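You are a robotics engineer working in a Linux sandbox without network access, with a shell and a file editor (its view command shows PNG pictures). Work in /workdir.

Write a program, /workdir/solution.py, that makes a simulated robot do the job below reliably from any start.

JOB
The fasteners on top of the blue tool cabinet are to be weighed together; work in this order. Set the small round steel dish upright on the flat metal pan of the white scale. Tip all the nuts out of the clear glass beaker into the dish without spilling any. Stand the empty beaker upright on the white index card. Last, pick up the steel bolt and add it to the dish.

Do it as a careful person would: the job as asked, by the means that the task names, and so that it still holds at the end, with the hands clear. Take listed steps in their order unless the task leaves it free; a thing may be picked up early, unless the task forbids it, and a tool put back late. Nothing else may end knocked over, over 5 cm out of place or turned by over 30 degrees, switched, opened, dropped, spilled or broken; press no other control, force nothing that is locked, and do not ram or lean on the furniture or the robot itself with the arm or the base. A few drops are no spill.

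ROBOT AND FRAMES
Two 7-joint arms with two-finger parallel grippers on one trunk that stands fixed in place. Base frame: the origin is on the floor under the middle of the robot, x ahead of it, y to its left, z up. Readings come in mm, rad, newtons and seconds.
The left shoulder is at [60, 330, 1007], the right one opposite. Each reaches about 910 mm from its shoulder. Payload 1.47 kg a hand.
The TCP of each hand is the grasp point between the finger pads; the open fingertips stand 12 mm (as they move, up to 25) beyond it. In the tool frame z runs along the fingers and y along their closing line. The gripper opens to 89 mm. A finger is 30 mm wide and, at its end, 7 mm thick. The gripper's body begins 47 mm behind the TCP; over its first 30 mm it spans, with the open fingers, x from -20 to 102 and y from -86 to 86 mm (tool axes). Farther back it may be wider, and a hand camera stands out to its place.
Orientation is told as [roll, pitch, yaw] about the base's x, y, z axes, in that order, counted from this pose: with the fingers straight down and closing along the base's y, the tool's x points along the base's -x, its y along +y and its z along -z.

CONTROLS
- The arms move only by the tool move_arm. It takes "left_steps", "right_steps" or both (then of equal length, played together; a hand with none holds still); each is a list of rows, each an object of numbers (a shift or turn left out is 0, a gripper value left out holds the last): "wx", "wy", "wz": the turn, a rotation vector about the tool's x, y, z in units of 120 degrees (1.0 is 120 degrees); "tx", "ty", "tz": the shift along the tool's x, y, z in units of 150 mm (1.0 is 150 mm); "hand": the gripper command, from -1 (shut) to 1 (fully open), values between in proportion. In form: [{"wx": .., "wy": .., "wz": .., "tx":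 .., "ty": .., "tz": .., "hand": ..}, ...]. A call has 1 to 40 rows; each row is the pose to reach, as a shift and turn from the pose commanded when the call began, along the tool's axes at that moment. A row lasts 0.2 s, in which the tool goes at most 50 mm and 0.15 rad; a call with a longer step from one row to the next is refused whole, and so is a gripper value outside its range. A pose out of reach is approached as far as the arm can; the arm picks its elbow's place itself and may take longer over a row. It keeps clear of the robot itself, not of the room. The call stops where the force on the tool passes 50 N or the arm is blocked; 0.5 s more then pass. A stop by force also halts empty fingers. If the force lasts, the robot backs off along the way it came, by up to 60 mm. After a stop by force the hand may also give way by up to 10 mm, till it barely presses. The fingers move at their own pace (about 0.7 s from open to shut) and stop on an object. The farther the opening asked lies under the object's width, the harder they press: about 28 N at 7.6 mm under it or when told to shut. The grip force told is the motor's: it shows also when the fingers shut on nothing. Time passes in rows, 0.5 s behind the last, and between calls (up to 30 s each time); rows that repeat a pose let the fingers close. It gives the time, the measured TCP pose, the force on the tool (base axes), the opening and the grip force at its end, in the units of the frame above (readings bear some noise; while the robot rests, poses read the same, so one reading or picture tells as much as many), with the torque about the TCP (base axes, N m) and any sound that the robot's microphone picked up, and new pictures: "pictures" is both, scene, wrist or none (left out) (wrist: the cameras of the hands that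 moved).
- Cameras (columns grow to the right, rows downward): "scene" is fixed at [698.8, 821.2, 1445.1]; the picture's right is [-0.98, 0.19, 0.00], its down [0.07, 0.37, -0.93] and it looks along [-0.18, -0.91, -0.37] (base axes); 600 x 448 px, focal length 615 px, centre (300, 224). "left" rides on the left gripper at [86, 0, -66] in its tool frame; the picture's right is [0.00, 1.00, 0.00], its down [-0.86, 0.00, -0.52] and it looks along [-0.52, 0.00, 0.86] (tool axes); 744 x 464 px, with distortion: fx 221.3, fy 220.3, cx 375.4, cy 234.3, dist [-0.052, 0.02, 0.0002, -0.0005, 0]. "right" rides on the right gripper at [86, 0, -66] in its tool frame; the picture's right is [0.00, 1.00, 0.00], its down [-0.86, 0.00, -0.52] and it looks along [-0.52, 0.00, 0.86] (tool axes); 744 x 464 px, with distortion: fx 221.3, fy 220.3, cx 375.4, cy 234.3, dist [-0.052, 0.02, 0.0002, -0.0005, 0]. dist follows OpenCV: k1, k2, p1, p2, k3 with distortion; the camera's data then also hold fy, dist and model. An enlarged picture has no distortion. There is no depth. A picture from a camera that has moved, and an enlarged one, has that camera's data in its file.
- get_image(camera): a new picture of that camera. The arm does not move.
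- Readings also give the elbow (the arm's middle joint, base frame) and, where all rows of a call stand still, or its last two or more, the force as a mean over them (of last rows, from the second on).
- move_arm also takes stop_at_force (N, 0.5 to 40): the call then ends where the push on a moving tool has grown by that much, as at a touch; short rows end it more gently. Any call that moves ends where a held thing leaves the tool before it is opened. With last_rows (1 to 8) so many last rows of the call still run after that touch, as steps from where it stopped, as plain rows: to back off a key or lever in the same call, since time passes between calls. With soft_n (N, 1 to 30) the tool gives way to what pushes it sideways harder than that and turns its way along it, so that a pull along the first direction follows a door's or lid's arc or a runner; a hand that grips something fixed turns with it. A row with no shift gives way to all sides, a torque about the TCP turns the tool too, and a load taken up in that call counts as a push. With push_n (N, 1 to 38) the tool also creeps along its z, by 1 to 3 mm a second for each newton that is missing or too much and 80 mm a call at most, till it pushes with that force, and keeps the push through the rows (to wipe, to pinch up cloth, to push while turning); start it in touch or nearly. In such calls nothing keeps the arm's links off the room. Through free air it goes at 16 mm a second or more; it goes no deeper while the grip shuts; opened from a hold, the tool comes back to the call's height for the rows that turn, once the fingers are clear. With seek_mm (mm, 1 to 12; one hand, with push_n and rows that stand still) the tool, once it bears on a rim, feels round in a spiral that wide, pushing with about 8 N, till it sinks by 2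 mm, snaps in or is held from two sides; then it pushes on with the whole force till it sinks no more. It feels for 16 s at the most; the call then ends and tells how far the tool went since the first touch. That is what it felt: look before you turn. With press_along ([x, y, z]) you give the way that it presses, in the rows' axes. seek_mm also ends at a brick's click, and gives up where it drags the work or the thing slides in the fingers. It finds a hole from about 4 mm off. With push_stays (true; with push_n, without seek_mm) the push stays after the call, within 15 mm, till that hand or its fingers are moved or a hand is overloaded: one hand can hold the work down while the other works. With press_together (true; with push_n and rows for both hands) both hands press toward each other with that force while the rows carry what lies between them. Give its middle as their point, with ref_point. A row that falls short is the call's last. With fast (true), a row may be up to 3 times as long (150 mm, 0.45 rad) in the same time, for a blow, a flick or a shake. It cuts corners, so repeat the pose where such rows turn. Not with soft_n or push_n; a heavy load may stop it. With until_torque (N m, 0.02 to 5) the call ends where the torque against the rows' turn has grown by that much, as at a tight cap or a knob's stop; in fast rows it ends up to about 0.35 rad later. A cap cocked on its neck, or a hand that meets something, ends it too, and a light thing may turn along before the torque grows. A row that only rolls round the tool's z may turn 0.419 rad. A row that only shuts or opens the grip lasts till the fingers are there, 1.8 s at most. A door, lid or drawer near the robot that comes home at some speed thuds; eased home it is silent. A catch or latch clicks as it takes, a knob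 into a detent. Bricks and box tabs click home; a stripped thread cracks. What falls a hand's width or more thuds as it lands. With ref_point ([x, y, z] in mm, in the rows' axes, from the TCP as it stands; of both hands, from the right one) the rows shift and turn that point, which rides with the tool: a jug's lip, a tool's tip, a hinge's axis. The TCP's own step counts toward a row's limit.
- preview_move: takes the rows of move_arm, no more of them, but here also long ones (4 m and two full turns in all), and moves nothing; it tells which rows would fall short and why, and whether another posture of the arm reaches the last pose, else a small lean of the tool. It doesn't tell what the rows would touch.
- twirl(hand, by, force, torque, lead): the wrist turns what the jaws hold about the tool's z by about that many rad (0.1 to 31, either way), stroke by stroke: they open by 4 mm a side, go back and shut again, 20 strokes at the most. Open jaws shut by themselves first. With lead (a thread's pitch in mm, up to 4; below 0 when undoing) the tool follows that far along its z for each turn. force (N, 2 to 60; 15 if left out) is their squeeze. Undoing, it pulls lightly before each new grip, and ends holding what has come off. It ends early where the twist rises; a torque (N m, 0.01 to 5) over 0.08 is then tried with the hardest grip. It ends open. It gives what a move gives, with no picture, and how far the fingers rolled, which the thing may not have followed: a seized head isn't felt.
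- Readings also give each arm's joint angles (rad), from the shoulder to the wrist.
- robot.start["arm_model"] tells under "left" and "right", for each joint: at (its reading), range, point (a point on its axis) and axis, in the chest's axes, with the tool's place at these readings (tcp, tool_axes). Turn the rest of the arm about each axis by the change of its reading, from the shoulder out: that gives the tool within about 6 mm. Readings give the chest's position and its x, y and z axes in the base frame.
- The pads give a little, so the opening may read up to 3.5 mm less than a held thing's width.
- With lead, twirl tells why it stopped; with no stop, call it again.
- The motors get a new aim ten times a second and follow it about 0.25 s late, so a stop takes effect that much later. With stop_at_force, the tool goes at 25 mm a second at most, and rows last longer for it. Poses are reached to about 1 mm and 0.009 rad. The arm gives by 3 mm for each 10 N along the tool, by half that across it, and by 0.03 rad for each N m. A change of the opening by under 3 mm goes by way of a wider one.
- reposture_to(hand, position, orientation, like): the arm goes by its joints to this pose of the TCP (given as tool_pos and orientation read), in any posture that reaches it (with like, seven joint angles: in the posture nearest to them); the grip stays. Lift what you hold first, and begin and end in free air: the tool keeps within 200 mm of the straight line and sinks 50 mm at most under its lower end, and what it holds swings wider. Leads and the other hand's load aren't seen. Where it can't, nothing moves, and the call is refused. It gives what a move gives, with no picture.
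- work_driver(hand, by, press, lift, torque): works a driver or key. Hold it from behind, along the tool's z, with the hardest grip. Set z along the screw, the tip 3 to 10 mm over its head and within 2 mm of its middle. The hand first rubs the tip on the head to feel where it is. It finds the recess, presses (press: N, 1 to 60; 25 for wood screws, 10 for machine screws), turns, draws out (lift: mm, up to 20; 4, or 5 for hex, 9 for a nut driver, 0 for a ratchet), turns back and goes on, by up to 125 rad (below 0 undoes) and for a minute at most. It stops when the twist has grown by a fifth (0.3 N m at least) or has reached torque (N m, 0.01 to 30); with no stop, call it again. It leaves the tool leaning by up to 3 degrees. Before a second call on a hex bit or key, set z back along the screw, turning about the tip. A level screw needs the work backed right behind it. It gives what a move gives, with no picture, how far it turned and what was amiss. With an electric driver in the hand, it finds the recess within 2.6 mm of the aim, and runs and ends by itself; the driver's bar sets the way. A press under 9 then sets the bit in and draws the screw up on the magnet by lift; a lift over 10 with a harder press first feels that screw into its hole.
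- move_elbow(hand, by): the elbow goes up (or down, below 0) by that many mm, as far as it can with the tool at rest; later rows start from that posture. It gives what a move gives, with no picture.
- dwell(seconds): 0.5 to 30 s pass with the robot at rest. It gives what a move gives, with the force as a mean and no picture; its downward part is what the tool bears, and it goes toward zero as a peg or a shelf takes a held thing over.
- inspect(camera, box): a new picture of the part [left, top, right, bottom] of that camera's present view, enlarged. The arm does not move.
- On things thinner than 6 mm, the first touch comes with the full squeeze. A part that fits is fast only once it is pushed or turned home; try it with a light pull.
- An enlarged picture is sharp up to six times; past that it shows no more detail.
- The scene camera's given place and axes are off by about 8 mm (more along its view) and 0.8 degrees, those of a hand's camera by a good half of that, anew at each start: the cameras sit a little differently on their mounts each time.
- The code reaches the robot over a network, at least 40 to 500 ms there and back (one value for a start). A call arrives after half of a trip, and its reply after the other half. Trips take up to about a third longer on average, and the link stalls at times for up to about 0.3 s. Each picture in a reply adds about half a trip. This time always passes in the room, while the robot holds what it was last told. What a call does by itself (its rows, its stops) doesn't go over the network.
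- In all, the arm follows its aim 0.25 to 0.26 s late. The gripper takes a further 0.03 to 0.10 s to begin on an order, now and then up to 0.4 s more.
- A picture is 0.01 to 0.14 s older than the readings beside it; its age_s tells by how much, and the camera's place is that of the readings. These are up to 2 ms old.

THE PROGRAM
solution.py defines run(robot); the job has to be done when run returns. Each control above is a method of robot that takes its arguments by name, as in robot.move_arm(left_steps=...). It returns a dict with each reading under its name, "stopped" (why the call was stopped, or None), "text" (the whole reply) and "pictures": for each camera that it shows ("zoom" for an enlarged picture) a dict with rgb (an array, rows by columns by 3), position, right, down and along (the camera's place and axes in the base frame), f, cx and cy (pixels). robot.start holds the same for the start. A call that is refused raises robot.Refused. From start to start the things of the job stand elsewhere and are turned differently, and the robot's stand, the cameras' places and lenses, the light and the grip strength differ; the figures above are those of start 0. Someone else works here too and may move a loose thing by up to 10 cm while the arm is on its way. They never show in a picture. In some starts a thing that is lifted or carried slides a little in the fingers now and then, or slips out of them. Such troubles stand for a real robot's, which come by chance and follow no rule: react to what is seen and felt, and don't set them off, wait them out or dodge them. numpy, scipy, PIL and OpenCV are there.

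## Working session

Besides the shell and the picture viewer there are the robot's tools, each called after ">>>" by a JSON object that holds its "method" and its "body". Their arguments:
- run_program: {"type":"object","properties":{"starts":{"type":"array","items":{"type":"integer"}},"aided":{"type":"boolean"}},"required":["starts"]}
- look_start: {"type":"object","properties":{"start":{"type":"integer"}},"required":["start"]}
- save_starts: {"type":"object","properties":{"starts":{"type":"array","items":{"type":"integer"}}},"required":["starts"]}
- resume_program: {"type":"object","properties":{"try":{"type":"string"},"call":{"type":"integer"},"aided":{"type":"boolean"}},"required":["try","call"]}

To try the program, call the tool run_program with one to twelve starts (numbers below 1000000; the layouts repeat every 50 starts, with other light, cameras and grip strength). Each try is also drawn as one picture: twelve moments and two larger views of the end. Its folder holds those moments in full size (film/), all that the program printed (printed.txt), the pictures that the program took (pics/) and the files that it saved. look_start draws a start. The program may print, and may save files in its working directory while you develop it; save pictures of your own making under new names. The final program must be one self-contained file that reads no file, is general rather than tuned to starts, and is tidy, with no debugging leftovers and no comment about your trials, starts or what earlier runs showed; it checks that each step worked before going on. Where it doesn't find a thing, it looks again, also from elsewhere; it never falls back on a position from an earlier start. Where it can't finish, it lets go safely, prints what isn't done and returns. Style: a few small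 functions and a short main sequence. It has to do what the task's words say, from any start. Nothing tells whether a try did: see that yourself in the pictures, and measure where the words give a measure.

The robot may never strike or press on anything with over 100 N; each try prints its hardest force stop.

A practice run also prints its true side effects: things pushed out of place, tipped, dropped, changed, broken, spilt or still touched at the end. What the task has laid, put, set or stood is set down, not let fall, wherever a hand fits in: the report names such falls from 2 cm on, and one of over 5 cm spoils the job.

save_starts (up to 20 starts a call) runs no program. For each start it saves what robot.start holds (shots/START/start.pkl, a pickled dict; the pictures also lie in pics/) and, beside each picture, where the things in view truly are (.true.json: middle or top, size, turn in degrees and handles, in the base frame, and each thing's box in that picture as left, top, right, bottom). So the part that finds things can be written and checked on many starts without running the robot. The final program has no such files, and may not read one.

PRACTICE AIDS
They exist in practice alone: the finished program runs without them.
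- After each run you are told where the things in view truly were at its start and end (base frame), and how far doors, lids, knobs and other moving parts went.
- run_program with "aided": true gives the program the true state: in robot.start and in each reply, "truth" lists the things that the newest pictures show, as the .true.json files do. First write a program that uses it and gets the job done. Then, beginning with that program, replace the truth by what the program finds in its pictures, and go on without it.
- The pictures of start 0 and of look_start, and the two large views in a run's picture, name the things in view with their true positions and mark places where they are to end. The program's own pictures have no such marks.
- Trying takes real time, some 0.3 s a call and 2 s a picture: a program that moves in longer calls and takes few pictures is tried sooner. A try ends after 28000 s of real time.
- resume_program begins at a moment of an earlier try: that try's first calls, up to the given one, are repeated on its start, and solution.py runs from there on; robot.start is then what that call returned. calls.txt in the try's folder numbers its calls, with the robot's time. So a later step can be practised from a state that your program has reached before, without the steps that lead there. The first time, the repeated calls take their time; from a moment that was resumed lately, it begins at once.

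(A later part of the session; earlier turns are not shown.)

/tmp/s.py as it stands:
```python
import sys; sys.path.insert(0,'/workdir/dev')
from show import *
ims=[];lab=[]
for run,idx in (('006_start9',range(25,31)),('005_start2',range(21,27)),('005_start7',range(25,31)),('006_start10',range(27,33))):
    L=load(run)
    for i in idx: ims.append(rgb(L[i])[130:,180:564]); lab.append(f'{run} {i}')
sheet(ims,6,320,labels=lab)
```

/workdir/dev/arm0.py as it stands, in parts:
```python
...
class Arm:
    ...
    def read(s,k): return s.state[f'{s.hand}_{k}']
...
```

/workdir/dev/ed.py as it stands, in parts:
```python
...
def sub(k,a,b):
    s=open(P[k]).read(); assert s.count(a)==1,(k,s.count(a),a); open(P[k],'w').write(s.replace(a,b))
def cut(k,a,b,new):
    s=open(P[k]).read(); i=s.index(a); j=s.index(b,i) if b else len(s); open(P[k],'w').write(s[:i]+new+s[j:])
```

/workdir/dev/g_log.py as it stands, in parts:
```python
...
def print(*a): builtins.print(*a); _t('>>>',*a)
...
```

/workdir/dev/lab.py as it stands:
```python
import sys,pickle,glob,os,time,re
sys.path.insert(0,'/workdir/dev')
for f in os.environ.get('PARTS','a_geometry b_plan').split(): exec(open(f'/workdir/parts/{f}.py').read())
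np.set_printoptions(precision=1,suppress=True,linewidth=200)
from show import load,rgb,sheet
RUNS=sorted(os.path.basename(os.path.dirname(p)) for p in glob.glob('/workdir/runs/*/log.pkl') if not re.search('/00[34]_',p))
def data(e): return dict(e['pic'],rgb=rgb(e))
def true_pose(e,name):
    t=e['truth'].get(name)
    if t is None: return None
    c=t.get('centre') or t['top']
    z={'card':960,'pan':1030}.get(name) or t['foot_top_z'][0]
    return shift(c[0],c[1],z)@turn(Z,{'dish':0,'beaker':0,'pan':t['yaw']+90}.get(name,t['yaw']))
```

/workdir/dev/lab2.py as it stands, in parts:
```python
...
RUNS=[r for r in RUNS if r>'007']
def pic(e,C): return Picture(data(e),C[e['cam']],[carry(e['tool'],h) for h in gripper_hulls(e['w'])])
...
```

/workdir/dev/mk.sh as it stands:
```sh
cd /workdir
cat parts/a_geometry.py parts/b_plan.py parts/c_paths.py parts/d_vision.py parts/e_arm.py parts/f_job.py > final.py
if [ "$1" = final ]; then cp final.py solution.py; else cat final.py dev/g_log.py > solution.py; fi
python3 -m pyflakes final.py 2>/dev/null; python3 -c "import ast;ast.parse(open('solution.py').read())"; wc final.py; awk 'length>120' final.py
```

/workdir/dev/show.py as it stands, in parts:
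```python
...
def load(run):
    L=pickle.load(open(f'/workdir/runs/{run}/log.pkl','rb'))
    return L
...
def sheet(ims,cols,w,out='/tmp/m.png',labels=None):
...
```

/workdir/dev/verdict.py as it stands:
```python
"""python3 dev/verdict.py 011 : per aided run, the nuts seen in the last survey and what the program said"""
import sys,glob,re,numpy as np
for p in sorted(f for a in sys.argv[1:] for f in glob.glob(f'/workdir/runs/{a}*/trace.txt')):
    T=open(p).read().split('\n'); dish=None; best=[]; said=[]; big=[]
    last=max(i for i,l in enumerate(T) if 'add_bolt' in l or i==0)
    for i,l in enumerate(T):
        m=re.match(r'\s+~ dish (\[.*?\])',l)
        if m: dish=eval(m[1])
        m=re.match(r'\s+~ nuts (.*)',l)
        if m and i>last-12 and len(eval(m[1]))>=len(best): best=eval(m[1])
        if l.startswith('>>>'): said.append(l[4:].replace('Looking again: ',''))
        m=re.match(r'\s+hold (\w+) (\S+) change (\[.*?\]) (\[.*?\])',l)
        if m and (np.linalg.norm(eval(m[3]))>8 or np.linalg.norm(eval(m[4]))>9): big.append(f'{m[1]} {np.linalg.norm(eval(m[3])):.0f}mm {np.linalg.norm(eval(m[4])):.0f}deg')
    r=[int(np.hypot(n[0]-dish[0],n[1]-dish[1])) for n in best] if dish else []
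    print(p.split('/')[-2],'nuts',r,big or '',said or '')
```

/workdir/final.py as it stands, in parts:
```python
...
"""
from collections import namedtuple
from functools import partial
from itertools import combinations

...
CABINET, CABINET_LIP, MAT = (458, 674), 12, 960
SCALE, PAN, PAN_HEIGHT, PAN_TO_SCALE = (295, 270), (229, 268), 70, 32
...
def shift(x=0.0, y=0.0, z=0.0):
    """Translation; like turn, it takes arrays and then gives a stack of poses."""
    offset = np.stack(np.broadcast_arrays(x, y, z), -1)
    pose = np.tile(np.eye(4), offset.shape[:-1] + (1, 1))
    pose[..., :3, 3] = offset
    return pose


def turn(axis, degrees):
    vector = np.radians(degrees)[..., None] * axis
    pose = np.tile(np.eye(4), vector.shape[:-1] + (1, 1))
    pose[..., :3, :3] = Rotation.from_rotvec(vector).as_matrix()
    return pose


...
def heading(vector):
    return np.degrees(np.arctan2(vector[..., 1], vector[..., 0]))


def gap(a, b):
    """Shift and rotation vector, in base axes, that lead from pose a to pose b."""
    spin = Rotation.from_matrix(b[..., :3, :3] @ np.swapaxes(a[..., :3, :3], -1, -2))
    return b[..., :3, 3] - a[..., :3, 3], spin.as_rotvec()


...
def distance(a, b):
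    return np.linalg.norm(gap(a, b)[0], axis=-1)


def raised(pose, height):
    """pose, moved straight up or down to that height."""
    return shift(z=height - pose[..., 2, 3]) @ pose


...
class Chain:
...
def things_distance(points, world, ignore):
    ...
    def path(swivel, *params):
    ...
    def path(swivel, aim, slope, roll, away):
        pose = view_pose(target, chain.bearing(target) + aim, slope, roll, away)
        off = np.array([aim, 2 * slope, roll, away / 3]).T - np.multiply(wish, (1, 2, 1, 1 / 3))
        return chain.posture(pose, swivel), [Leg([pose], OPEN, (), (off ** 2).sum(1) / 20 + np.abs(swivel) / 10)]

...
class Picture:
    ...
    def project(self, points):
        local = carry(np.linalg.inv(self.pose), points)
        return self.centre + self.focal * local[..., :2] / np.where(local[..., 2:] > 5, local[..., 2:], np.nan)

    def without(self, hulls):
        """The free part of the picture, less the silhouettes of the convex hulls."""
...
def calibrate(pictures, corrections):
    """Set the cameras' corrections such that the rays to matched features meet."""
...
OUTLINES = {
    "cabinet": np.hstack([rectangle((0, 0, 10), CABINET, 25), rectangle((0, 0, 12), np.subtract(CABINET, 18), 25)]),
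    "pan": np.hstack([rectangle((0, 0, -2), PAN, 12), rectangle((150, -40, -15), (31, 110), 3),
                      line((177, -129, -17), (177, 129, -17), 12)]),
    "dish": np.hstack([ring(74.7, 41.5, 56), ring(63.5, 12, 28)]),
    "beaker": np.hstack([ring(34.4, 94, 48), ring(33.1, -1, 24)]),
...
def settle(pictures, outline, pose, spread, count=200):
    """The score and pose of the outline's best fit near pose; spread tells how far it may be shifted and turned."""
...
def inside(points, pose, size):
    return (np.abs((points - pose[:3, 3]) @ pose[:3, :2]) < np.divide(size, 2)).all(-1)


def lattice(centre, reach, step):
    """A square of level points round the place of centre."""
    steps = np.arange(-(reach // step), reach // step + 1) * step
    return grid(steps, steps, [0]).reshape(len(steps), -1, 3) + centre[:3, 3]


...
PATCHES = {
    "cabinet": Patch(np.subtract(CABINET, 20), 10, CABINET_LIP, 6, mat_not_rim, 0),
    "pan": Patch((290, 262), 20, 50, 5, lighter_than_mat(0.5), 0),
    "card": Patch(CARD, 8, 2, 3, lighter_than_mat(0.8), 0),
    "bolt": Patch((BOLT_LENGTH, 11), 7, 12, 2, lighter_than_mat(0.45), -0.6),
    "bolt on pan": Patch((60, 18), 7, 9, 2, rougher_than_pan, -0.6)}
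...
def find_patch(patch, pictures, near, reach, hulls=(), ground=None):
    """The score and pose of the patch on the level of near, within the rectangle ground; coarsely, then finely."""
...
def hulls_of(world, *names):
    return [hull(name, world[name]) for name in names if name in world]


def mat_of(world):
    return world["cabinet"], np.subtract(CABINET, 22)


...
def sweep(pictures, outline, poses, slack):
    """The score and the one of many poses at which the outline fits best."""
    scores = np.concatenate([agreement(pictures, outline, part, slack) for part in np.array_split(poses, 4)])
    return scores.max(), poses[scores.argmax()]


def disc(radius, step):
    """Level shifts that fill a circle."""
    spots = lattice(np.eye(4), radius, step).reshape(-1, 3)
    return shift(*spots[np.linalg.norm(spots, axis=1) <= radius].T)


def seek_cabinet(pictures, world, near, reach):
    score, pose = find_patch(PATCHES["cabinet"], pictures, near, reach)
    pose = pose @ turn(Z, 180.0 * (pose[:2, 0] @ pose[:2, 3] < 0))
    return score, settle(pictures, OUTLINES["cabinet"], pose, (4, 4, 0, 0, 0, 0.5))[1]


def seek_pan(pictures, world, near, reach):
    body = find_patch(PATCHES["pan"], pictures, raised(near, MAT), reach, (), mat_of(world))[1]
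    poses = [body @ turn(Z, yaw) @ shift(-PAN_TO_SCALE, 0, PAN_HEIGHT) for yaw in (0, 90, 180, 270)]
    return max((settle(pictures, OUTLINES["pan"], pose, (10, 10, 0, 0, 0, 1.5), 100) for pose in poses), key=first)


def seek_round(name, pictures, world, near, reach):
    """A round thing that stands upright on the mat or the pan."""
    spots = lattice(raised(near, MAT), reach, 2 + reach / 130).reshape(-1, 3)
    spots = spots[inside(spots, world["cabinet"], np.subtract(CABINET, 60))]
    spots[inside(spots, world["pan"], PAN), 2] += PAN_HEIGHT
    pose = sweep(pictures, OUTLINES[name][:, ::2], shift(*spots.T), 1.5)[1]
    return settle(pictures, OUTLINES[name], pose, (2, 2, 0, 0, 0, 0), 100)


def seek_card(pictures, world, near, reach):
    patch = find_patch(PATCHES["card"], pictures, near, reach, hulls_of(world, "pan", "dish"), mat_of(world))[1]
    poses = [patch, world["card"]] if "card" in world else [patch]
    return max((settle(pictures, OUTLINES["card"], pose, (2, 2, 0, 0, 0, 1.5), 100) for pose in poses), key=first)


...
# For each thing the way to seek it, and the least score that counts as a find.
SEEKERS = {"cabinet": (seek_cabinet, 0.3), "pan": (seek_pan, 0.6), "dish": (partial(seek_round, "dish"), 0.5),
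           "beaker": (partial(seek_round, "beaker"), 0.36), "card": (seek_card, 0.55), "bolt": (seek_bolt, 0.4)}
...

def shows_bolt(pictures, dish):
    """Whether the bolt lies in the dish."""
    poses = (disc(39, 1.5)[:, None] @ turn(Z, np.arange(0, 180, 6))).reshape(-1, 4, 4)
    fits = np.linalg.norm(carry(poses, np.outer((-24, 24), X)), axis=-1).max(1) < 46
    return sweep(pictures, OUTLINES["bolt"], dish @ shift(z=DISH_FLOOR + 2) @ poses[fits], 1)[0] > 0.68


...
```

```bash
cd /workdir && cat dev/lab2.py dev/show.py dev/ed.py; ls dev; head -40 runs/015_start77/trace.txt | cut -c1-170
```

```text
import os; os.environ['PARTS']='a_geometry b_plan c_paths d_vision e_arm f_job'
exec(open('/workdir/dev/lab.py').read())
RUNS=[r for r in RUNS if r>'007']
def pic(e,C): return Picture(data(e),C[e['cam']],[carry(e['tool'],h) for h in gripper_hulls(e['w'])])
def surveys(L):
    """lists of consecutive survey entries"""
    out=[];cur=[]
    for e in L:
        if e['tag'].startswith('survey/views'):
            cur.append(e)
            if e.get('finds'): out.append(cur); cur=[]
    return out
def tp(e,n):
    P=true_pose(e,n)
    if P is not None and n=='beaker': P=place_of(P@turn(Z,e['truth']['beaker']['yaw'])@shift(2))
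    return P
def cvec(c): return np.r_[c[:3,3],Rotation.from_matrix(c[:3,:3]).as_rotvec(True)].round(2)
import sys,pickle,cv2,numpy as np
def load(run):
    L=pickle.load(open(f'/workdir/runs/{run}/log.pkl','rb'))
    return L
def rgb(e):
    r=e['pic']['rgb']
    return r if r.ndim==3 else cv2.imdecode(r,1)
def sheet(ims,cols,w,out='/tmp/m.png',labels=None):
    ims=[cv2.resize(i,(w,int(i.shape[0]*w/i.shape[1])),interpolation=cv2.INTER_AREA) for i in ims]
    h=max(i.shape[0] for i in ims)
    S=np.zeros((h*((len(ims)+cols-1)//cols),w*cols,3),np.uint8)
    for k,i in enumerate(ims):
        i=i.copy()
        if labels: cv2.putText(i,labels[k],(3,14),0,0.45,(255,255,0),1)
        S[h*(k//cols):h*(k//cols)+i.shape[0],w*(k%cols):w*(k%cols+1)]=i
    cv2.imwrite(out,S[...,::-1])
if __name__=='__main__':
    L=load(sys.argv[1]); idx=eval(sys.argv[4])
    sheet([rgb(L[i]) for i in idx],int(sys.argv[2]),int(sys.argv[3]),labels=[f"{i} {L[i]['cam'][0]} {L[i]['tag'][:30]} {rgb(L[i]).shape[:2]}" for i in idx])
P={k[0]:'/workdir/parts/%s.py'%k for k in ('a_geometry','b_plan','c_paths','d_vision','e_arm','f_job')}
P['g']='/workdir/dev/g_log.py'
def sub(k,a,b):
    s=open(P[k]).read(); assert s.count(a)==1,(k,s.count(a),a); open(P[k],'w').write(s.replace(a,b))
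def cut(k,a,b,new):
    s=open(P[k]).read(); i=s.index(a); j=s.index(b,i) if b else len(s); open(P[k],'w').write(s[:i]+new+s[j:])
arm0.py
base.py
corr.pkl
d_stub.py
d_vision_v1.py
e1.py
e2.py
ed.py
g_log.py
geo.py
h_fault.py
h_len.py
lab.py
lab2.py
mk.sh
mk_aided.sh
mont.py
p1.py
p1f.py
p2.py
plan_try.py
show.py
sift.pkl
sum.py
survey.pkl
tab.py
tr.sh
v1.py
verdict.py
vis0.py
#1 pic0 survey/find_cabinet left f=212
#2 pic1 survey/find_cabinet right f=212
      find cabinet n=2 0.46 [656.0, 21.0, 960.0] yaw 0  t=3.2
#3 7.3 survey/views/bring/take_posture r [249.8, -506.6, 1206.6] F [0.1, -0.1, -0.1] w 88.6 q [-0.7, -0.8, -0.0, 2.1, -0.0, 1.6, 0.0]  
#4 10.7 survey/views/bring/take_posture l [531.6, 162.7, 1245.7] F [-0.4, -1.0, 0.1] w 88.6 q [0.2, -0.1, -0.0, 1.5, 0.4, 1.4, -0.1]  
#5 pic2 survey/views left f=212
#6 13.0 survey/views/bring/take_posture l [412.1, 134.4, 1193.6] F [0.3, 0.6, 0.4] w 88.6 q [0.5, -0.8, 0.0, 2.4, 0.0, 0.7, -0.0]  
#7 pic3 survey/views left f=212
#8 15.4 survey/views/bring/take_posture l [430.8, 17.7, 1280.4] F [-0.3, 0.0, 0.4] w 88.6 q [0.7, -0.1, 0.1, 1.4, -0.4, 1.5, 0.1]  
      ~ nuts [[624, -125, 968], [643, -110, 968]]
#9 pic4 survey/views left f=212
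#10 17.2 survey/views/bring/take_posture l [557.7, 53.9, 1210.8] F [0.0, 0.1, -0.3] w 88.6 q [0.5, 0.2, -0.0, 1.1, 0.0, 1.5, -0.0]  
      ~ nuts [[624, -125, 968], [605, -110, 968], [643, -110, 968]]
#11 pic5 survey/views left f=212
#12 20.1 survey/views/bring/take_posture l [249.2, 506.2, 1206.5] F [0.1, -0.2, -0.7] w 88.6 q [-0.7, -0.9, -0.0, 2.1, -0.0, 1.6, 0.0]  
#13 23.4 survey/views/bring/take_posture r [451.9, 14.0, 1245.7] F [0.8, 0.5, 0.1] w 88.6 q [0.7, -0.1, 0.2, 1.5, -0.4, 1.4, 0.1]  
#14 pic6 survey/views right f=212
#15 26.5 survey/views/bring/take_posture r [418.9, -102.6, 1193.4] F [-0.1, 0.3, -0.4] w 88.6 q [0.6, -0.7, -0.0, 2.4, -0.0, 0.7, 0.0]  
      ~ nuts [[643, -110, 968]]
#16 pic7 survey/views right f=212
#17 29.2 survey/views/bring/take_posture r [530.8, -142.6, 1280.4] F [0.1, 0.6, -0.4] w 88.6 q [0.3, -0.0, -0.1, 1.3, 0.4, 1.5, -0.1]  
      ~ nuts [[624, -95, 968], [624, -125, 968], [605, -110, 968], [643, -110, 968]]
#18 pic8 survey/views right f=212
#19 32.0 survey/views/bring/take_posture r [562.4, -15.8, 1199.8] F [0.0, -0.5, -0.4] w 88.6 q [0.5, 0.3, 0.0, 1.1, -0.0, 1.5, -0.0]  
      ~ nuts [[624, -125, 968], [643, -110, 968]]
#20 pic9 survey/views right f=212
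      find cabinet n=10 0.45 [669.0, 21.0, 960.0] yaw -0  t=8.6
      find pan n=10 0.46 [721.0, 166.0, 1030.0] yaw 85 err 29 NOT FOUND t=4.7
#21 46.0 survey/views/bring/take_posture r [250.0, -505.9, 1207.7] F [-0.3, 0.4, 0.0] w 88.6 q [-0.7, -0.8, -0.0, 2.1, -0.0, 1.6, 0.0]  
#22 47.9 survey/views/bring/take_posture l [514.5, 288.2, 1245.6] F [0.4, 0.3, 0.2] w 88.6 q [0.0, -0.3, -0.1, 1.7, 0.4, 1.4, -0.1]  
#23 pic10 survey/views left f=212
#24 50.2 survey/views/bring/take_posture l [405.0, 233.2, 1193.3] F [0.2, 0.0, 0.3] w 88.6 q [0.3, -1.0, 0.0, 2.5, 0.0, 0.8, -0.0]  
#25 pic11 survey/views left f=212
#26 52.6 survey/views/bring/take_posture l [450.2, 124.7, 1280.1] F [-1.1, -0.1, -0.4] w 88.6 q [0.6, -0.3, 0.1, 1.6, -0.4, 1.5, 0.1]  
#27 pic12 survey/views left f=212
#28 54.4 survey/views/bring/take_posture l [565.1, 189.0, 1210.7] F [0.3, -0.1, 0.2] w 88.6 q [0.4, 0.0, -0.1, 1.4, 0.0, 1.5, -0.0]  
#29 pic13 survey/views left f=212
#30 57.1 survey/views/bring/take_posture l [249.4, 506.2, 1206.6] F [0.7, -0.3, -0.2] w 88.6 q [-0.7, -0.9, -0.0, 2.1, -0.0, 1.6, 0.0]  
#31 59.8 survey/views/bring/take_posture r [468.9, 126.5, 1239.9] F [0.9, 0.3, -0.2] w 88.6 q [0.9, 0.2, 0.1, 1.1, -0.4, 1.4, -0.1]  
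#32 pic14 survey/views right f=212
```

```bash
cd /workdir && cat dev/lab.py; cat > /tmp/p1.py <<'E'
exec(open('/workdir/dev/lab2.py').read())
import time
for run in ('015_start77','015_start79'):
    L=load(run)
    es=L[:10]
    C={'left':np.eye(4),'right':np.eye(4)}
    ps=[pic(e,C) for e in es]
    calibrate(ps,[C['left'],C['right']])
    f=es[-1]['finds'][1]; world=f['world']
    T=true_pose(es[-1],'pan'); print(run,T[:3,3])
    for k in range(3):
        sc,body=find_patch(PATCHES["pan"], ps, raised(world['cabinet'], MAT), 330, (), mat_of(world))
        print('body',round(sc,2),body[:3,3].round(0),heading(body[:3,0]).round(1))
        for yaw in (0,90,180,270):
            p=body @ turn(Z, yaw) @ shift(-PAN_TO_SCALE, 0, PAN_HEIGHT)
            s,q=settle(ps, OUTLINES["pan"], p, (10, 10, 0, 0, 0, 1.5), 100)
            print('  ',yaw,p[:3,3].round(0),round(s,2),q[:3,3].round(0),heading(q[:3,0]).round(1))
E
OMP_NUM_THREADS=1 python3 /tmp/p1.py
```

```text
import sys,pickle,glob,os,time,re
sys.path.insert(0,'/workdir/dev')
for f in os.environ.get('PARTS','a_geometry b_plan').split(): exec(open(f'/workdir/parts/{f}.py').read())
np.set_printoptions(precision=1,suppress=True,linewidth=200)
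from show import load,rgb,sheet
RUNS=sorted(os.path.basename(os.path.dirname(p)) for p in glob.glob('/workdir/runs/*/log.pkl') if not re.search('/00[34]_',p))
def data(e): return dict(e['pic'],rgb=rgb(e))
def true_pose(e,name):
    t=e['truth'].get(name)
    if t is None: return None
    c=t.get('centre') or t['top']
    z={'card':960,'pan':1030}.get(name) or t['foot_top_z'][0]
    return shift(c[0],c[1],z)@turn(Z,{'dish':0,'beaker':0,'pan':t['yaw']+90}.get(name,t['yaw']))
015_start77 [ 704.  190. 1030.]
body 0.42 [702. 188. 960.] 82.1
   0 [ 697.  156. 1030.] 0.47 [ 719.  165. 1030.] 85.9
   90 [ 733.  184. 1030.] 0.39 [ 758.  184. 1030.] 174.0
   180 [ 706.  220. 1030.] 0.37 [ 724.  227. 1030.] -92.8
   270 [ 670.  193. 1030.] 0.85 [ 704.  189. 1030.] -1.1
body 0.42 [702. 188. 960.] 82.1
   0 [ 697.  156. 1030.] 0.55 [ 724.  167. 1030.] 86.8
   90 [ 733.  184. 1030.] 0.43 [ 761.  186. 1030.] 175.8
   180 [ 706.  220. 1030.] 0.33 [ 725.  227. 1030.] -94.3
   270 [ 670.  193. 1030.] 0.55 [ 702.  189. 1030.] -4.8
body 0.42 [702. 188. 960.] 82.1
   0 [ 697.  156. 1030.] 0.55 [ 725.  166. 1030.] 86.9
   90 [ 733.  184. 1030.] 0.42 [ 761.  187. 1030.] 175.3
   180 [ 706.  220. 1030.] 0.35 [ 723.  228. 1030.] -93.4
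   270 [ 670.  193. 1030.] 0.47 [ 698.  189. 1030.] -5.5
015_start79 [ 706.  190. 1030.]
body 0.39 [699. 188. 960.] 82.2
   0 [ 695.  156. 1030.] 0.45 [ 718.  167. 1030.] 85.8
   90 [ 731.  183. 1030.] 0.52 [ 705.  189. 1030.] 177.2
   180 [ 704.  220. 1030.] 0.34 [ 723.  222. 1030.] -93.9
   270 [ 668.  192. 1030.] 0.57 [ 698.  188. 1030.] -4.0
body 0.39 [699. 188. 960.] 82.2
   0 [ 695.  156. 1030.] 0.43 [ 720.  164. 1030.] 84.8
   90 [ 731.  183. 1030.] 0.53 [ 704.  191. 1030.] 177.3
   180 [ 704.  220. 1030.] 0.37 [ 724.  226. 1030.] -92.9
   270 [ 668.  192. 1030.] 0.59 [ 701.  189. 1030.] -4.4
body 0.39 [699. 188. 960.] 82.2
   0 [ 695.  156. 1030.] 0.54 [ 722.  167. 1030.] 87.0
   90 [ 731.  183. 1030.] 0.43 [ 705.  187. 1030.] 175.4
   180 [ 704.  220. 1030.] 0.35 [ 724.  226. 1030.] -93.7
   270 [ 668.  192. 1030.] 0.62 [ 701.  188. 1030.] -3.8
```

```bash
cd /workdir && cat > /tmp/p2.py <<'E'
exec(open('/workdir/dev/lab2.py').read())
import time
def seekA(ps,world,body):
    poses = [body @ turn(Z, yaw) @ shift(-PAN_TO_SCALE, 0, PAN_HEIGHT) for yaw in (0, 90, 180, 270)]
    return [settle(ps, OUTLINES["pan"], pose, (10, 10, 0, 0, 0, 1.5), 100) for pose in poses]
def seekB(ps,world,body):
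    out=[]
    for yaw in (0,90,180,270):
        poses=(body@disc(48,6)[:,None]@turn(Z,yaw+np.arange(-12,13,3))@shift(-PAN_TO_SCALE,0,PAN_HEIGHT)).reshape(-1,4,4)
        pose=sweep(ps,OUTLINES['pan'][:,::2],poses,3)[1]
        out.append(settle(ps, OUTLINES["pan"], pose, (4, 4, 0, 0, 0, 1.5), 100))
    return out
def seekC(ps,world,body):
    yaws=np.add.outer((0,90,180,270),np.arange(-12,13,3)).ravel()
    poses=(body@disc(48,6)[:,None]@turn(Z,yaws)@shift(-PAN_TO_SCALE,0,PAN_HEIGHT)).reshape(-1,4,4)
    pose=sweep(ps,OUTLINES['pan'][:,::2],poses,3)[1]
    return [settle(ps, OUTLINES["pan"], pose, (4, 4, 0, 0, 0, 1.5), 100),(0,pose)]
runs=[r for r in RUNS if r[:3] in('009','010','011','015')]
part=int(sys.argv[1])
for run in runs[part::2]:
    L=load(run)
    i=next(i for i,e in enumerate(L) if any(f['name']=='pan' for f in e.get('finds',[])))
    es=L[:i+1]
    C={}
    for e in L:
        for f in e.get('finds',[]):
            if e is not L[1]: C[e['cam']]=f['corr']
        if 'hold' in e: C[e['cam']]=e['hold'][4]
    if len(C)<2:
        C={'left':np.eye(4),'right':np.eye(4)}; ps=[pic(e,C) for e in es]; calibrate(ps,[C['left'],C['right']])
    ps=[pic(e,C) for e in es]
    world=[f for f in es[-1]['finds'] if f['name']=='pan'][0]['world']
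    T=true_pose(es[-1],'pan')
    sc,body=find_patch(PATCHES["pan"], ps, raised(world['cabinet'], MAT), 330, (), mat_of(world))
    s=f"{run} body {distance(body,T@shift(32,0,-70)):.0f}mm {(heading(body[:3,0])-heading(T[:3,0])+45)%90-45:5.1f}deg"
    for f in (seekA,seekB,seekC):
        t=time.time(); r=sorted(f(ps,world,body),key=first)[::-1]
        s+=f" | {r[0][0]:.2f} {r[1][0]:.2f} e{distance(r[0][1],T):.0f} {np.degrees(gap(r[0][1],T)[1][2]):.0f} t{time.time()-t:.1f}"
    print(s,flush=True)
E
(OMP_NUM_THREADS=1 python3 /tmp/p2.py 0 > /tmp/o0 2>&1 & OMP_NUM_THREADS=1 python3 /tmp/p2.py 1 > /tmp/o1 2>&1; wait); cat /tmp/o0 /tmp/o1
```

```text
009_start15 body 26mm  -0.6deg | 0.89 0.54 e3 0 t2.2 | 0.89 0.60 e3 -0 t4.4 | 0.89 0.00 e3 0 t2.2
009_start24 body 24mm  -0.6deg | 0.90 0.58 e2 0 t3.1 | 0.90 0.61 e2 0 t4.6 | 0.90 0.00 e2 0 t1.3
009_start26 body 20mm  -0.8deg | 0.90 0.55 e1 0 t2.6 | 0.90 0.55 e1 0 t4.3 | 0.90 0.00 e1 0 t1.7
009_start28 body 21mm  -0.2deg | 0.89 0.57 e3 0 t1.8 | 0.89 0.57 e3 0 t4.5 | 0.89 0.00 e3 0 t2.3
010_start50 body 18mm  -0.3deg | 0.90 0.56 e4 -0 t1.9 | 0.90 0.56 e4 0 t3.4 | 0.90 0.00 e4 -0 t2.8
010_start52 body 14mm   0.5deg | 0.87 0.50 e3 0 t2.4 | 0.87 0.50 e3 0 t5.3 | 0.87 0.00 e3 -0 t2.3
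010_start54 body 10mm  -0.1deg | 0.90 0.52 e2 0 t1.7 | 0.90 0.52 e2 0 t4.4 | 0.90 0.00 e2 0 t2.3
010_start56 body 23mm  -0.0deg | 0.89 0.56 e1 0 t3.1 | 0.89 0.60 e1 0 t4.7 | 0.89 0.00 e1 0 t1.9
010_start58 body 16mm   0.6deg | 0.88 0.59 e2 -0 t2.8 | 0.88 0.59 e1 -0 t5.2 | 0.88 0.00 e2 -0 t2.3
010_start60 body 32mm  -4.1deg | 0.89 0.58 e2 0 t2.4 | 0.89 0.59 e2 -0 t4.7 | 0.89 0.00 e2 -0 t1.9
011_start52 body 14mm   0.5deg | 0.87 0.51 e2 0 t2.3 | 0.87 0.51 e2 -0 t4.3 | 0.87 0.00 e2 -0 t2.1
011_start54 body 10mm   0.0deg | 0.90 0.53 e1 -0 t2.4 | 0.90 0.53 e2 0 t4.8 | 0.90 0.00 e1 0 t2.1
011_start63 body 23mm  -0.3deg | 0.87 0.52 e3 0 t2.4 | 0.87 0.59 e3 0 t4.8 | 0.87 0.00 e3 0 t2.1
011_start65 body 24mm   0.1deg | 0.90 0.57 e3 -1 t3.3 | 0.91 0.61 e2 -0 t6.1 | 0.91 0.00 e2 -0 t1.3
011_start67 body 9mm   0.9deg | 0.90 0.49 e1 0 t2.8 | 0.90 0.49 e1 0 t4.8 | 0.90 0.00 e2 0 t1.8
015_start104 body 10mm  -0.2deg | 0.88 0.50 e2 0 t2.7 | 0.88 0.50 e2 0 t5.8 | 0.88 0.00 e2 0 t2.5
015_start110 body 27mm  -1.3deg | 0.88 0.57 e3 -0 t1.7 | 0.88 0.59 e3 -0 t6.5 | 0.88 0.00 e3 -0 t2.0
015_start126 body 20mm   0.0deg | 0.89 0.55 e3 -0 t2.9 | 0.89 0.55 e3 -0 t5.9 | 0.89 0.00 e3 -0 t1.6
015_start78 body 26mm  -1.0deg | 0.90 0.56 e0 0 t2.7 | 0.90 0.62 e0 0 t3.7 | 0.90 0.00 e0 0 t1.6
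009_start23 body 17mm  -0.3deg | 0.90 0.53 e0 -0 t2.5 | 0.90 0.52 e0 -0 t5.0 | 0.90 0.00 e0 -0 t2.4
009_start25 body 36mm  -7.3deg | 0.55 0.53 e8 3 t3.2 | 0.88 0.60 e2 -1 t3.5 | 0.88 0.00 e2 -1 t1.4
009_start27 body 32mm  -1.5deg | 0.87 0.59 e3 1 t2.4 | 0.90 0.60 e2 -0 t3.6 | 0.90 0.00 e2 -0 t1.5
009_start29 body 42mm  -0.8deg | 0.87 0.57 e3 0 t2.6 | 0.87 0.58 e3 0 t5.0 | 0.87 0.00 e3 0 t2.6
010_start51 body 23mm  -1.2deg | 0.90 0.58 e2 0 t1.5 | 0.90 0.60 e2 0 t5.1 | 0.90 0.00 e2 0 t2.5
010_start53 body 32mm  -2.9deg | 0.87 0.55 e4 0 t2.6 | 0.88 0.60 e3 -0 t5.4 | 0.88 0.00 e3 -0 t2.4
010_start55 body 15mm  -0.1deg | 0.89 0.54 e1 0 t2.0 | 0.89 0.54 e1 -0 t5.0 | 0.89 0.00 e1 -0 t1.5
010_start57 body 11mm   0.3deg | 0.90 0.58 e3 0 t1.6 | 0.90 0.58 e3 0 t4.1 | 0.90 0.00 e2 0 t2.0
010_start59 body 12mm   0.4deg | 0.91 0.55 e0 0 t2.6 | 0.91 0.55 e1 0 t5.9 | 0.91 0.00 e1 0 t2.1
010_start61 body 17mm   0.3deg | 0.84 0.50 e3 0 t1.7 | 0.84 0.50 e3 0 t4.0 | 0.84 0.00 e3 0 t1.3
011_start53 body 32mm  -3.0deg | 0.74 0.55 e5 2 t1.5 | 0.88 0.60 e3 -0 t3.8 | 0.88 0.00 e3 -0 t1.9
011_start62 body 13mm   0.5deg | 0.89 0.55 e2 0 t1.6 | 0.89 0.55 e2 -0 t3.2 | 0.89 0.00 e2 0 t1.7
011_start64 body 23mm  -1.7deg | 0.89 0.56 e3 0 t1.6 | 0.89 0.61 e3 0 t4.5 | 0.89 0.00 e3 0 t1.9
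011_start66 body 25mm  -1.2deg | 0.90 0.58 e1 0 t2.4 | 0.90 0.59 e1 0 t5.1 | 0.90 0.00 e1 0 t2.3
011_start68 body 15mm   0.4deg | 0.87 0.50 e2 0 t1.9 | 0.87 0.50 e2 -0 t4.4 | 0.87 0.00 e2 0 t2.1
015_start107 body 8mm   0.4deg | 0.89 0.60 e0 0 t2.6 | 0.89 0.60 e0 0 t5.1 | 0.89 0.00 e0 0 t2.6
015_start121 body 19mm   0.7deg | 0.87 0.60 e1 -0 t1.5 | 0.87 0.61 e1 -0 t5.4 | 0.87 0.00 e1 -0 t2.5
015_start77 body 32mm  -5.9deg | 0.60 0.53 e31 -88 t2.7 | 0.88 0.60 e2 0 t5.4 | 0.88 0.00 e2 0 t2.5
015_start79 body 46mm  -1.4deg | 0.83 0.59 e4 0 t2.2 | 0.89 0.59 e2 0 t6.3 | 0.89 0.00 e2 -0 t2.1
```

```bash
cd /workdir && python3 - <<'E'
exec(open('dev/ed.py').read())
cut('d','def seek_pan(','def seek_round(','''def seek_pan(pictures, world, near, reach):
    """The scale is nearly square, so the pan may lie towards any of its sides."""
    body = find_patch(PATCHES["pan"], pictures, raised(near, MAT), reach, (), mat_of(world))[1]
    yaws = np.add.outer((0, 90, 180, 270), np.arange(-12, 13, 3)).ravel()
    poses = body @ disc(60, 6, yaws) @ shift(-PAN_TO_SCALE, 0, PAN_HEIGHT)
    pose = sweep(pictures, OUTLINES["pan"][:, ::2], poses, 3)[1]
    return settle(pictures, OUTLINES["pan"], pose, (4, 4, 0, 0, 0, 1.5), 100)


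''')
cut('d','def disc(','def seek_cabinet(','''def disc(radius, step, yaws=(0,)):
    """Level poses that fill a circle, each with all the yaws."""
    spots = lattice(np.eye(4), radius, step).reshape(-1, 3)
    return (shift(*spots[np.linalg.norm(spots, axis=1) <= radius].T)[:, None] @ turn(Z, yaws)).reshape(-1, 4, 4)


''')
sub('d','poses = (disc(39, 1.5)[:, None] @ turn(Z, np.arange(0, 180, 6))).reshape(-1, 4, 4)','poses = disc(39, 1.5, np.arange(0, 180, 6))')
sub('d','"pan": (seek_pan, 0.6)','"pan": (seek_pan, 0.72)')
E
sh dev/mk.sh; grep -H END runs/00[5-9]*/trace.txt runs/01[01]*/trace.txt | awk '{print}' | grep -E "\[(6[0-9]|[7-9][0-9]|[0-9]{3})," | head; ls runs | tr '\n' ' '
```

```text
 1139  6404 52278 final.py
003_start1 004_start1 005_start0 005_start2 005_start7 006_start10 006_start11 006_start3 006_start4 006_start5 006_start6 006_start8 006_start9 007_start12 007_start13 007_start5 008_start14 008_start15 008_start16 008_start17 008_start18 008_start19 008_start20 008_start21 008_start22 008_start23 009_start15 009_start23 009_start24 009_start25 009_start26 009_start27 009_start28 009_start29 010_start50 010_start51 010_start52 010_start53 010_start54 010_start55 010_start56 010_start57 010_start58 010_start59 010_start60 010_start61 011_start52 011_start53 011_start54 011_start62 011_start63 011_start64 011_start65 011_start66 011_start67 011_start68 012_start69 012_start70 012_start71 012_start72 013_start69 013_start71 013_start72 013_start73 014_start74 014_start75 014_start76 015_start104 015_start107 015_start110 015_start121 015_start126 015_start77 015_start78 015_start79 
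```

```bash
cd /workdir && python3 dev/verdict.py 005 006 007 008 2>&1 | cut -c1-200
```

```text
006_start10 nuts [46, 31, 48, 41]  ['Trying again: the beaker is no longer between the fingers', 'Trying again: the bolt is no longer between the fingers', 'Trying again: the bolt is no longer between
006_start11 nuts [5, 44, 47, 10]  ['Trying again: the bolt has been moved', 'Trying again: the bolt is no longer between the fingers', 'Trying again: the fingers met something on their way to the bolt
006_start3 nuts [31, 5, 51, 15]  ['Trying again: the dish has been moved']
006_start4 nuts [32, 44, 29, 10]  
006_start5 nuts [43, 49, 43, 53]  
006_start6 nuts [24, 26, 46, 54]  ['Trying again: the dish has been moved']
006_start8 nuts [51, 31, 54, 53]  
006_start9 nuts [34, 32, 48, 28]  ['Trying again: the dish has been moved']
007_start12 nuts [41, 52, 43, 50]  ['the dish is no longer where it was']
007_start13 nuts [39, 34, 49, 45] ['dish 11mm 4deg', 'beaker 19mm 8deg'] ['no hand has a clear way to the bolt', 'no hand has a clear way to the bolt', 'no hand has a clear way to the bolt']
007_start5 nuts []  ['the dish is not between the fingers', 'the dish is not between the fingers']
008_start14 nuts [52, 16, 23, 50]  ['the dish is no longer where it was']
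008_start15 nuts [42, 19, 54, 39] ['dish 9mm 4deg'] ['the dish is no longer where it was', 'no hand has a clear way to the bolt', 'no hand has a clear way to the bolt', 'no hand has a clear way to the
008_start16 nuts [26, 26, 46, 8]  ['the bolt is not to be seen where it should be']
008_start17 nuts [25, 49, 37, 19] ['beaker 9mm 1deg'] ['the dish is no longer where it was']
008_start18 nuts []  
008_start19 nuts [52, 8, 45, 28]  ['no hand has a clear way to the bolt', 'no hand has a clear way to the bolt', 'no hand has a clear way to the bolt', 'no hand has a clear way to the bolt', 'no hand 
008_start20 nuts [51, 26, 47, 31] ['dish 10mm 5deg'] ['the dish is no longer where it was']
008_start21 nuts [47, 50, 7, 48] ['dish 9mm 4deg'] ['no hand has a clear way to the bolt', 'no hand has a clear way to the bolt', 'no hand has a clear way to the bolt', 'no hand has a clear way to the
008_start22 nuts [24, 53, 53, 23]  ['the dish is no longer where it was']
008_start23 nuts []  ['it found no way there; nothing moved', 'Giving up: the pan was not found', 'Not done: set dish on scale', 'Not done: pour nuts', 'Not done: stand beaker on card', 'Not done: add
```

```bash
cd /workdir && python3 dev/verdict.py 010_start54; grep "~ nuts" runs/010_start54/trace.txt | tail -2; cat > /tmp/p3.py <<'E'
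exec(open('/workdir/dev/lab2.py').read())
import time
def stray(pictures, world):
    spots = lattice(raised(world["pan"], MAT), 260, 2).reshape(-1, 3)
    spots = spots[inside(spots, *mat_of(world))]
    spots[inside(spots, world["pan"], PAN), 2] += PAN_HEIGHT
    spots = spots[things_distance(spots + 5 * Z, world, ()) > 2]
    return sweep(pictures, OUTLINES["nut"], shift(*spots.T), 0.5),len(spots)
runs=[r for r in RUNS if r[:3] in('009','010','011','015')]
part=int(sys.argv[1])
for run in runs[part::2]:
    L=load(run)
    i=max(i for i,e in enumerate(L) if any(f['name']=='pan' for f in e.get('finds',[])))
    es=L[i-7:i+1]
    C={}
    for e in L:
        for f in e.get('finds',[]):
            if e is not L[1]: C[e['cam']]=f['corr']
        if 'hold' in e: C[e['cam']]=e['hold'][4]
    if len(C)<2:
        C={'left':np.eye(4),'right':np.eye(4)}; ps=[pic(e,C) for e in L[:10]]; calibrate(ps,[C['left'],C['right']])
    ps=[pic(e,C) for e in es]
    world=dict(es[-1]['finds'][-1]['world']); world.pop('bolt',None)
    t=time.time(); (s,p),n=stray(ps,world)
    print(run,f'{s:.2f}',p[:3,3].round(0),n,f't{time.time()-t:.1f}',flush=True)
E
(OMP_NUM_THREADS=1 python3 /tmp/p3.py 0 > /tmp/o0 2>&1 & OMP_NUM_THREADS=1 python3 /tmp/p3.py 1 > /tmp/o1 2>&1; wait); cat /tmp/o0 /tmp/o1
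```

```text
010_start54 nuts [117, 49, 35, 2] ['dish 8mm 10deg'] ['the beaker is not to be seen where it should be', 'Giving up: the beaker was not found', 'Not done: stand beaker on card', 'Not done: add bolt']
      ~ nuts [[608, 242, 1049], [605, 277, 1053]]
      ~ nuts [[630, 236, 1049], [608, 242, 1049], [605, 277, 1053]]
009_start15 0.20 [466. 160. 960.] 35909 t4.6
009_start24 0.15 [405. 288. 960.] 36118 t4.0
009_start26 0.20 [468. 210. 960.] 36013 t4.3
009_start28 0.20 [466. 158. 960.] 36126 t4.4
010_start50 0.16 [466. 160. 960.] 36110 t5.1
010_start52 0.16 [821.  75. 960.] 29772 t3.6
010_start54 0.18 [819. 119. 960.] 30623 t3.4
010_start56 0.21 [465. 159. 960.] 35906 t3.0
010_start58 0.20 [ 825.  246. 1030.] 36404 t2.4
010_start60 0.31 [497. -20. 960.] 35227 t4.1
011_start52 0.17 [820.  76. 960.] 29963 t3.7
011_start54 0.19 [819. 124. 960.] 30783 t3.7
011_start63 0.19 [453. 294. 960.] 35464 t4.0
011_start65 0.23 [876. 308. 960.] 36129 t4.2
011_start67 0.19 [821.  23. 960.] 31531 t3.2
015_start104 0.18 [452. 392. 960.] 30536 t3.5
015_start110 0.34 [496. -20. 960.] 35307 t4.4
015_start126 0.22 [852. 361. 960.] 36160 t4.6
015_start78 0.18 [466. 160. 960.] 35845 t4.0
009_start23 0.19 [467. 160. 960.] 36121 t5.7
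009_start25 0.21 [467. 161. 960.] 35998 t4.2
009_start27 0.22 [467. 161. 960.] 36066 t4.1
009_start29 0.21 [466. 163. 960.] 35959 t4.2
010_start51 0.21 [466. 212. 960.] 35879 t3.6
010_start53 0.26 [572. -68. 960.] 34763 t3.4
010_start55 0.22 [468. 161. 960.] 36061 t3.7
010_start57 0.21 [ 864. -436.  960.] 31181 t3.6
010_start59 0.20 [466. 161. 960.] 36132 t4.5
010_start61 0.17 [814.  56. 960.] 30238 t3.4
011_start53 0.25 [571. -68. 960.] 34836 t4.6
011_start62 0.20 [467. 159. 960.] 36115 t4.1
011_start64 0.21 [467. 160. 960.] 35950 t3.9
011_start66 0.20 [861. 377. 960.] 35817 t4.2
011_start68 0.17 [817.  73. 960.] 29959 t3.6
015_start107 0.20 [ 767. -295. 1030.] 31660 t3.4
015_start121 0.32 [482. -45. 960.] 35759 t4.1
015_start77 0.21 [ 818.  279. 1030.] 35874 t3.7
015_start79 0.23 [ 817.  280. 1030.] 36124 t3.9
```

```bash
cd /workdir && grep "~ nuts\|~ dish\|~ beaker" runs/010_start54/trace.txt | tail -22 | cut -c1-150; python3 - <<'E'
import sys; sys.path.insert(0,'dev')
from show import *
L=load('010_start54'); print(len(L),[ (i,e['tag'][:12]) for i,e in enumerate(L) if e.get('finds')][-6:])
E
```

```text
      ~ beaker [580, 367, 1170] yaw 8.0 tilt 143
      ~ beaker [599, 345, 1181] yaw -7.0 tilt 158
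      ~ beaker [469, 274, 1144] yaw 103.0 tilt 89
      ~ beaker [485, 237, 1125] yaw 121.0 tilt 70
      ~ beaker [519, 230, 1099] yaw 129.0 tilt 49
      ~ beaker [529, -110, 1102] yaw 74.0 tilt 48
      ~ nuts [[630, 236, 1049], [608, 242, 1049]]
      ~ beaker [640, -118, 1010] yaw 77.0 tilt 65
      ~ beaker [637, -119, 1008] yaw 78.0 tilt 69
      ~ beaker [657, -125, 996] yaw 78.0 tilt 89
      ~ nuts [[661, 379, 1036], [630, 236, 1049], [608, 242, 1049], [605, 277, 1053]]
      ~ nuts [[630, 236, 1049], [608, 242, 1049], [605, 277, 1053]]
      ~ nuts [[661, 379, 1036], [630, 236, 1049], [608, 242, 1049], [605, 277, 1053]]
      ~ nuts [[630, 236, 1049], [608, 242, 1049], [605, 277, 1053]]
      ~ nuts [[661, 379, 1036], [630, 236, 1049], [608, 242, 1049], [605, 277, 1053]]
      ~ nuts [[630, 236, 1049], [608, 242, 1049], [605, 277, 1053]]
      ~ nuts [[661, 379, 1036], [630, 236, 1049], [608, 242, 1049], [605, 277, 1053]]
      ~ nuts [[630, 236, 1049], [608, 242, 1049], [605, 277, 1053]]
      ~ nuts [[661, 379, 1036], [630, 236, 1049], [608, 242, 1049], [605, 277, 1053]]
      ~ nuts [[630, 236, 1049], [608, 242, 1049], [605, 277, 1053]]
      ~ nuts [[608, 242, 1049], [605, 277, 1053]]
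      ~ nuts [[630, 236, 1049], [608, 242, 1049], [605, 277, 1053]]
51 [(22, 'pour_nuts/re'), (25, 'stand_beaker'), (26, 'stand_beaker'), (34, 'survey/views'), (42, 'survey/views'), (50, 'survey/views')]
```

```bash
cd /workdir && cat > /tmp/p4.py <<'E'
exec(open('/workdir/dev/lab2.py').read())
L=load('010_start54')
C={}
for e in L:
    for f in e.get('finds',[]):
        if e is not L[1]: C[e['cam']]=f['corr']
    if 'hold' in e: C[e['cam']]=e['hold'][4]
ims=[]
for a in (27,35,43):
    ps=[pic(e,C) for e in L[a:a+8]]
    poses=shift(661,379,1030)@disc(10,1)
    print(a,round(sweep(ps,OUTLINES['nut'],poses,0.5)[0],2),[round(sweep([p],OUTLINES['nut'],poses,0.5)[0],2) for p in ps])
    if a==27:
        for p in ps:
            u=p.project(np.array([[661,379,1036.]]))[0]
            ims.append(cv2.resize(cv2.getRectSubPix(p.rgb,(60,60),tuple(map(float,u))),None,fx=4,fy=4))
print(ps[0].rgb.shape)
sheet(ims,4,240)
E
OMP_NUM_THREADS=1 python3 /tmp/p4.py
```

```text
27 0.37 [np.float64(0.83), np.float64(0.63), np.float64(0.22), np.float64(0.67), np.float64(0.0), np.float64(0.19), np.float64(0.16), np.float64(0.11)]
35 0.6 [np.float64(0.78), np.float64(0.67), np.float64(0.53), np.float64(0.75), np.float64(0.75), np.float64(0.24), np.float64(0.49), np.float64(0.78)]
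43 0.1 [np.float64(0.0), np.float64(0.19), np.float64(0.21), np.float64(0.08), np.float64(0.0), np.float64(0.12), np.float64(0.3), np.float64(0.0)]
(462, 744, 3)
```

View /tmp/m.png

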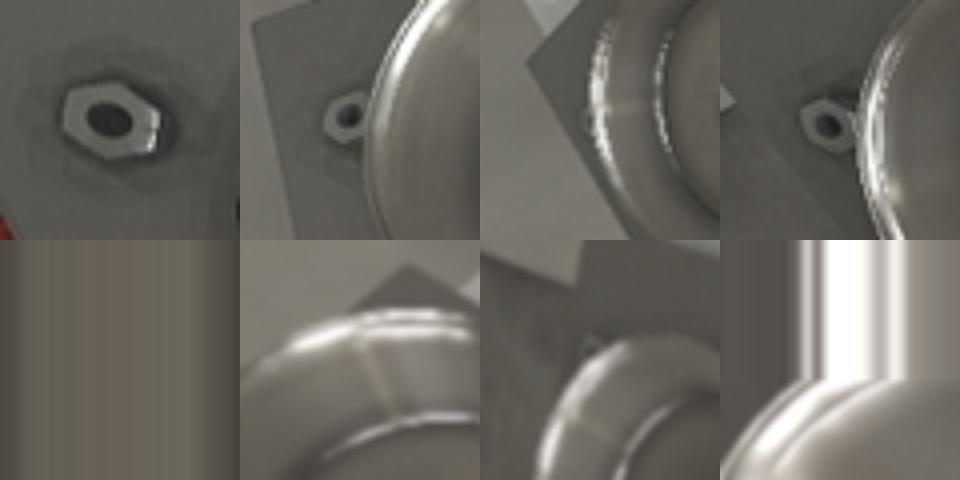

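```bash
cd /workdir && python3 - <<'E'
exec(open('dev/ed.py').read())
cut('d','def seek_round(','def seek_card(','''def seek_round(name, pictures, world, near, reach):
    pose = sweep(pictures, OUTLINES[name][:, ::2], footholds(world, near, reach, 2 + reach / 130), 1.5)[1]
    return settle(pictures, OUTLINES[name], pose, (2, 2, 0, 0, 0, 0), 100)


''')
sub('d','def seek_cabinet(','''def footholds(world, near, reach, step):
    """Upright poses round near, on the mat or on the pan."""
    spots = lattice(raised(near, MAT), reach, step).reshape(-1, 3)
    spots = spots[inside(spots, world["cabinet"], np.subtract(CABINET, 60))]
    spots[inside(spots, world["pan"], PAN), 2] += PAN_HEIGHT
    return shift(*spots.T)


def seek_cabinet(''')
sub('d','def shows_bolt(','''def shows_stray_nut(pictures, world):
    """Whether a nut lies beside the dish, on the pan or on the mat."""
    views = [copy(picture) for picture in pictures]
    for view in views:
        view.free = view.without(hulls_of(world, "dish", "beaker"))
    return sweep(views, OUTLINES["nut"], footholds(world, world["dish"], 260, 2), 0.5)[0] > 0.5


def shows_bolt(''')
sub('a','from collections import namedtuple\n','from collections import namedtuple\nfrom copy import copy\n')
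E
cat > /tmp/p3.py <<'E'
exec(open('/workdir/dev/lab2.py').read())
import time
_s=sweep
def sweep(*a):
    global SW
    SW=_s(*a); return SW
runs=[r for r in RUNS if r[:3] in('009','010','011','015')]
part=int(sys.argv[1])
for run in runs[part::2]:
    L=load(run)
    idx=[i for i,e in enumerate(L) if any(f['name']=='pan' for f in e.get('finds',[]))]
    C={}
    for e in L:
        for f in e.get('finds',[]):
            if e is not L[1]: C[e['cam']]=f['corr']
        if 'hold' in e: C[e['cam']]=e['hold'][4]
    if len(C)<2:
        C={'left':np.eye(4),'right':np.eye(4)}; ps=[pic(e,C) for e in L[:10]]; calibrate(ps,[C['left'],C['right']])
    pour=max(i for i,e in enumerate(L) if e['tag'].startswith('pour'))
    s=run
    for i in [i for i in idx if i>pour]:
        es=L[i-7:i+1]
        ps=[pic(e,C) for e in es]
        world=dict(es[-1]['finds'][-1]['world'])
        t=time.time(); shows_stray_nut(ps,world)
        s+=f' | {SW[0]:.2f} {SW[1][:3,3].round(0)} t{time.time()-t:.1f}'
    print(s,flush=True)
E
(OMP_NUM_THREADS=1 python3 /tmp/p3.py 0 > /tmp/o0 2>&1 & OMP_NUM_THREADS=1 python3 /tmp/p3.py 1 > /tmp/o1 2>&1; wait); cat /tmp/o0 /tmp/o1
```

```text
009_start15 | 0.25 [851. 267. 960.] t10.0
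009_start24 | 0.28 [795. 254. 960.] t4.6
009_start26 | 0.23 [832. 316. 960.] t6.6
009_start28 | 0.26 [847. 264. 960.] t5.6
010_start50 | 0.22 [819. 305. 960.] t7.4
010_start52 | 0.33 [515.  -0. 960.] t7.2 | 0.18 [821.  75. 960.] t5.8 | 0.19 [727. 310. 960.] t4.2
010_start54 | 0.67 [ 661.  378. 1030.] t3.2 | 0.68 [ 659.  378. 1030.] t3.4 | 0.18 [819. 120. 960.] t3.1
010_start56 | 0.26 [856. 268. 960.] t4.5
010_start58 | 0.18 [ 825.  282. 1030.] t3.3
010_start60 | 0.45 [497. -21. 960.] t3.4
011_start52 | 0.33 [513. -11. 960.] t2.7 | 0.32 [499.   3. 960.] t2.7 | 0.17 [727. 311. 960.] t2.6
011_start54 | 0.19 [819. 125. 960.] t2.3
011_start63 | 0.24 [835. 259. 960.] t2.6
011_start65 | 0.24 [849. 310. 960.] t4.3
011_start67 | 0.22 [778. 249. 960.] t3.6
015_start104 | 0.17 [819. 125. 960.] t3.5
015_start110 | 0.46 [495. -21. 960.] t4.0
015_start126 | 0.29 [617.  -2. 960.] t3.9 | 0.25 [825. 359. 960.] t3.5
015_start78 | 0.29 [846. 310. 960.] t3.7
009_start23 | 0.25 [813. 310. 960.] t8.9
009_start25 | 0.20 [468. 160. 960.] t5.0
009_start27 | 0.30 [559. 194. 960.] t6.4 | 0.19 [ 813.  280. 1030.] t6.3
009_start29 | 0.19 [ 821.  284. 1030.] t7.8
010_start51 | 0.22 [864. 344. 960.] t7.6
010_start53 | 0.51 [572. -68. 960.] t6.6
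010_start55 | 0.33 [571.  -6. 960.] t4.5 | 0.26 [835. 308. 960.] t3.7
010_start57 | 0.20 [ 862. -434.  960.] t2.9
010_start59 | 0.23 [812. 310. 960.] t4.2
010_start61 | 0.21 [732. 256. 960.] t3.6
011_start53 | 0.48 [572. -68. 960.] t3.2
011_start62 | 0.23 [818. 309. 960.] t3.2
011_start64 | 0.16 [ 813.  282. 1030.] t2.7
011_start66 | 0.25 [864. 339. 960.] t3.0
011_start68 | 0.29 [564.  16. 960.] t2.7 | 0.18 [724. 306. 960.] t2.4
015_start107 | 0.23 [ 829. -367.  960.] t3.3
015_start121 | 0.46 [483. -46. 960.] t3.4
015_start77 | 0.31 [531.  37. 960.] t2.6 | 0.29 [593. -39. 960.] t3.3 | 0.20 [ 817.  277. 1030.] t3.3
015_start79 | 0.23 [ 817.  279. 1030.] t2.9
```

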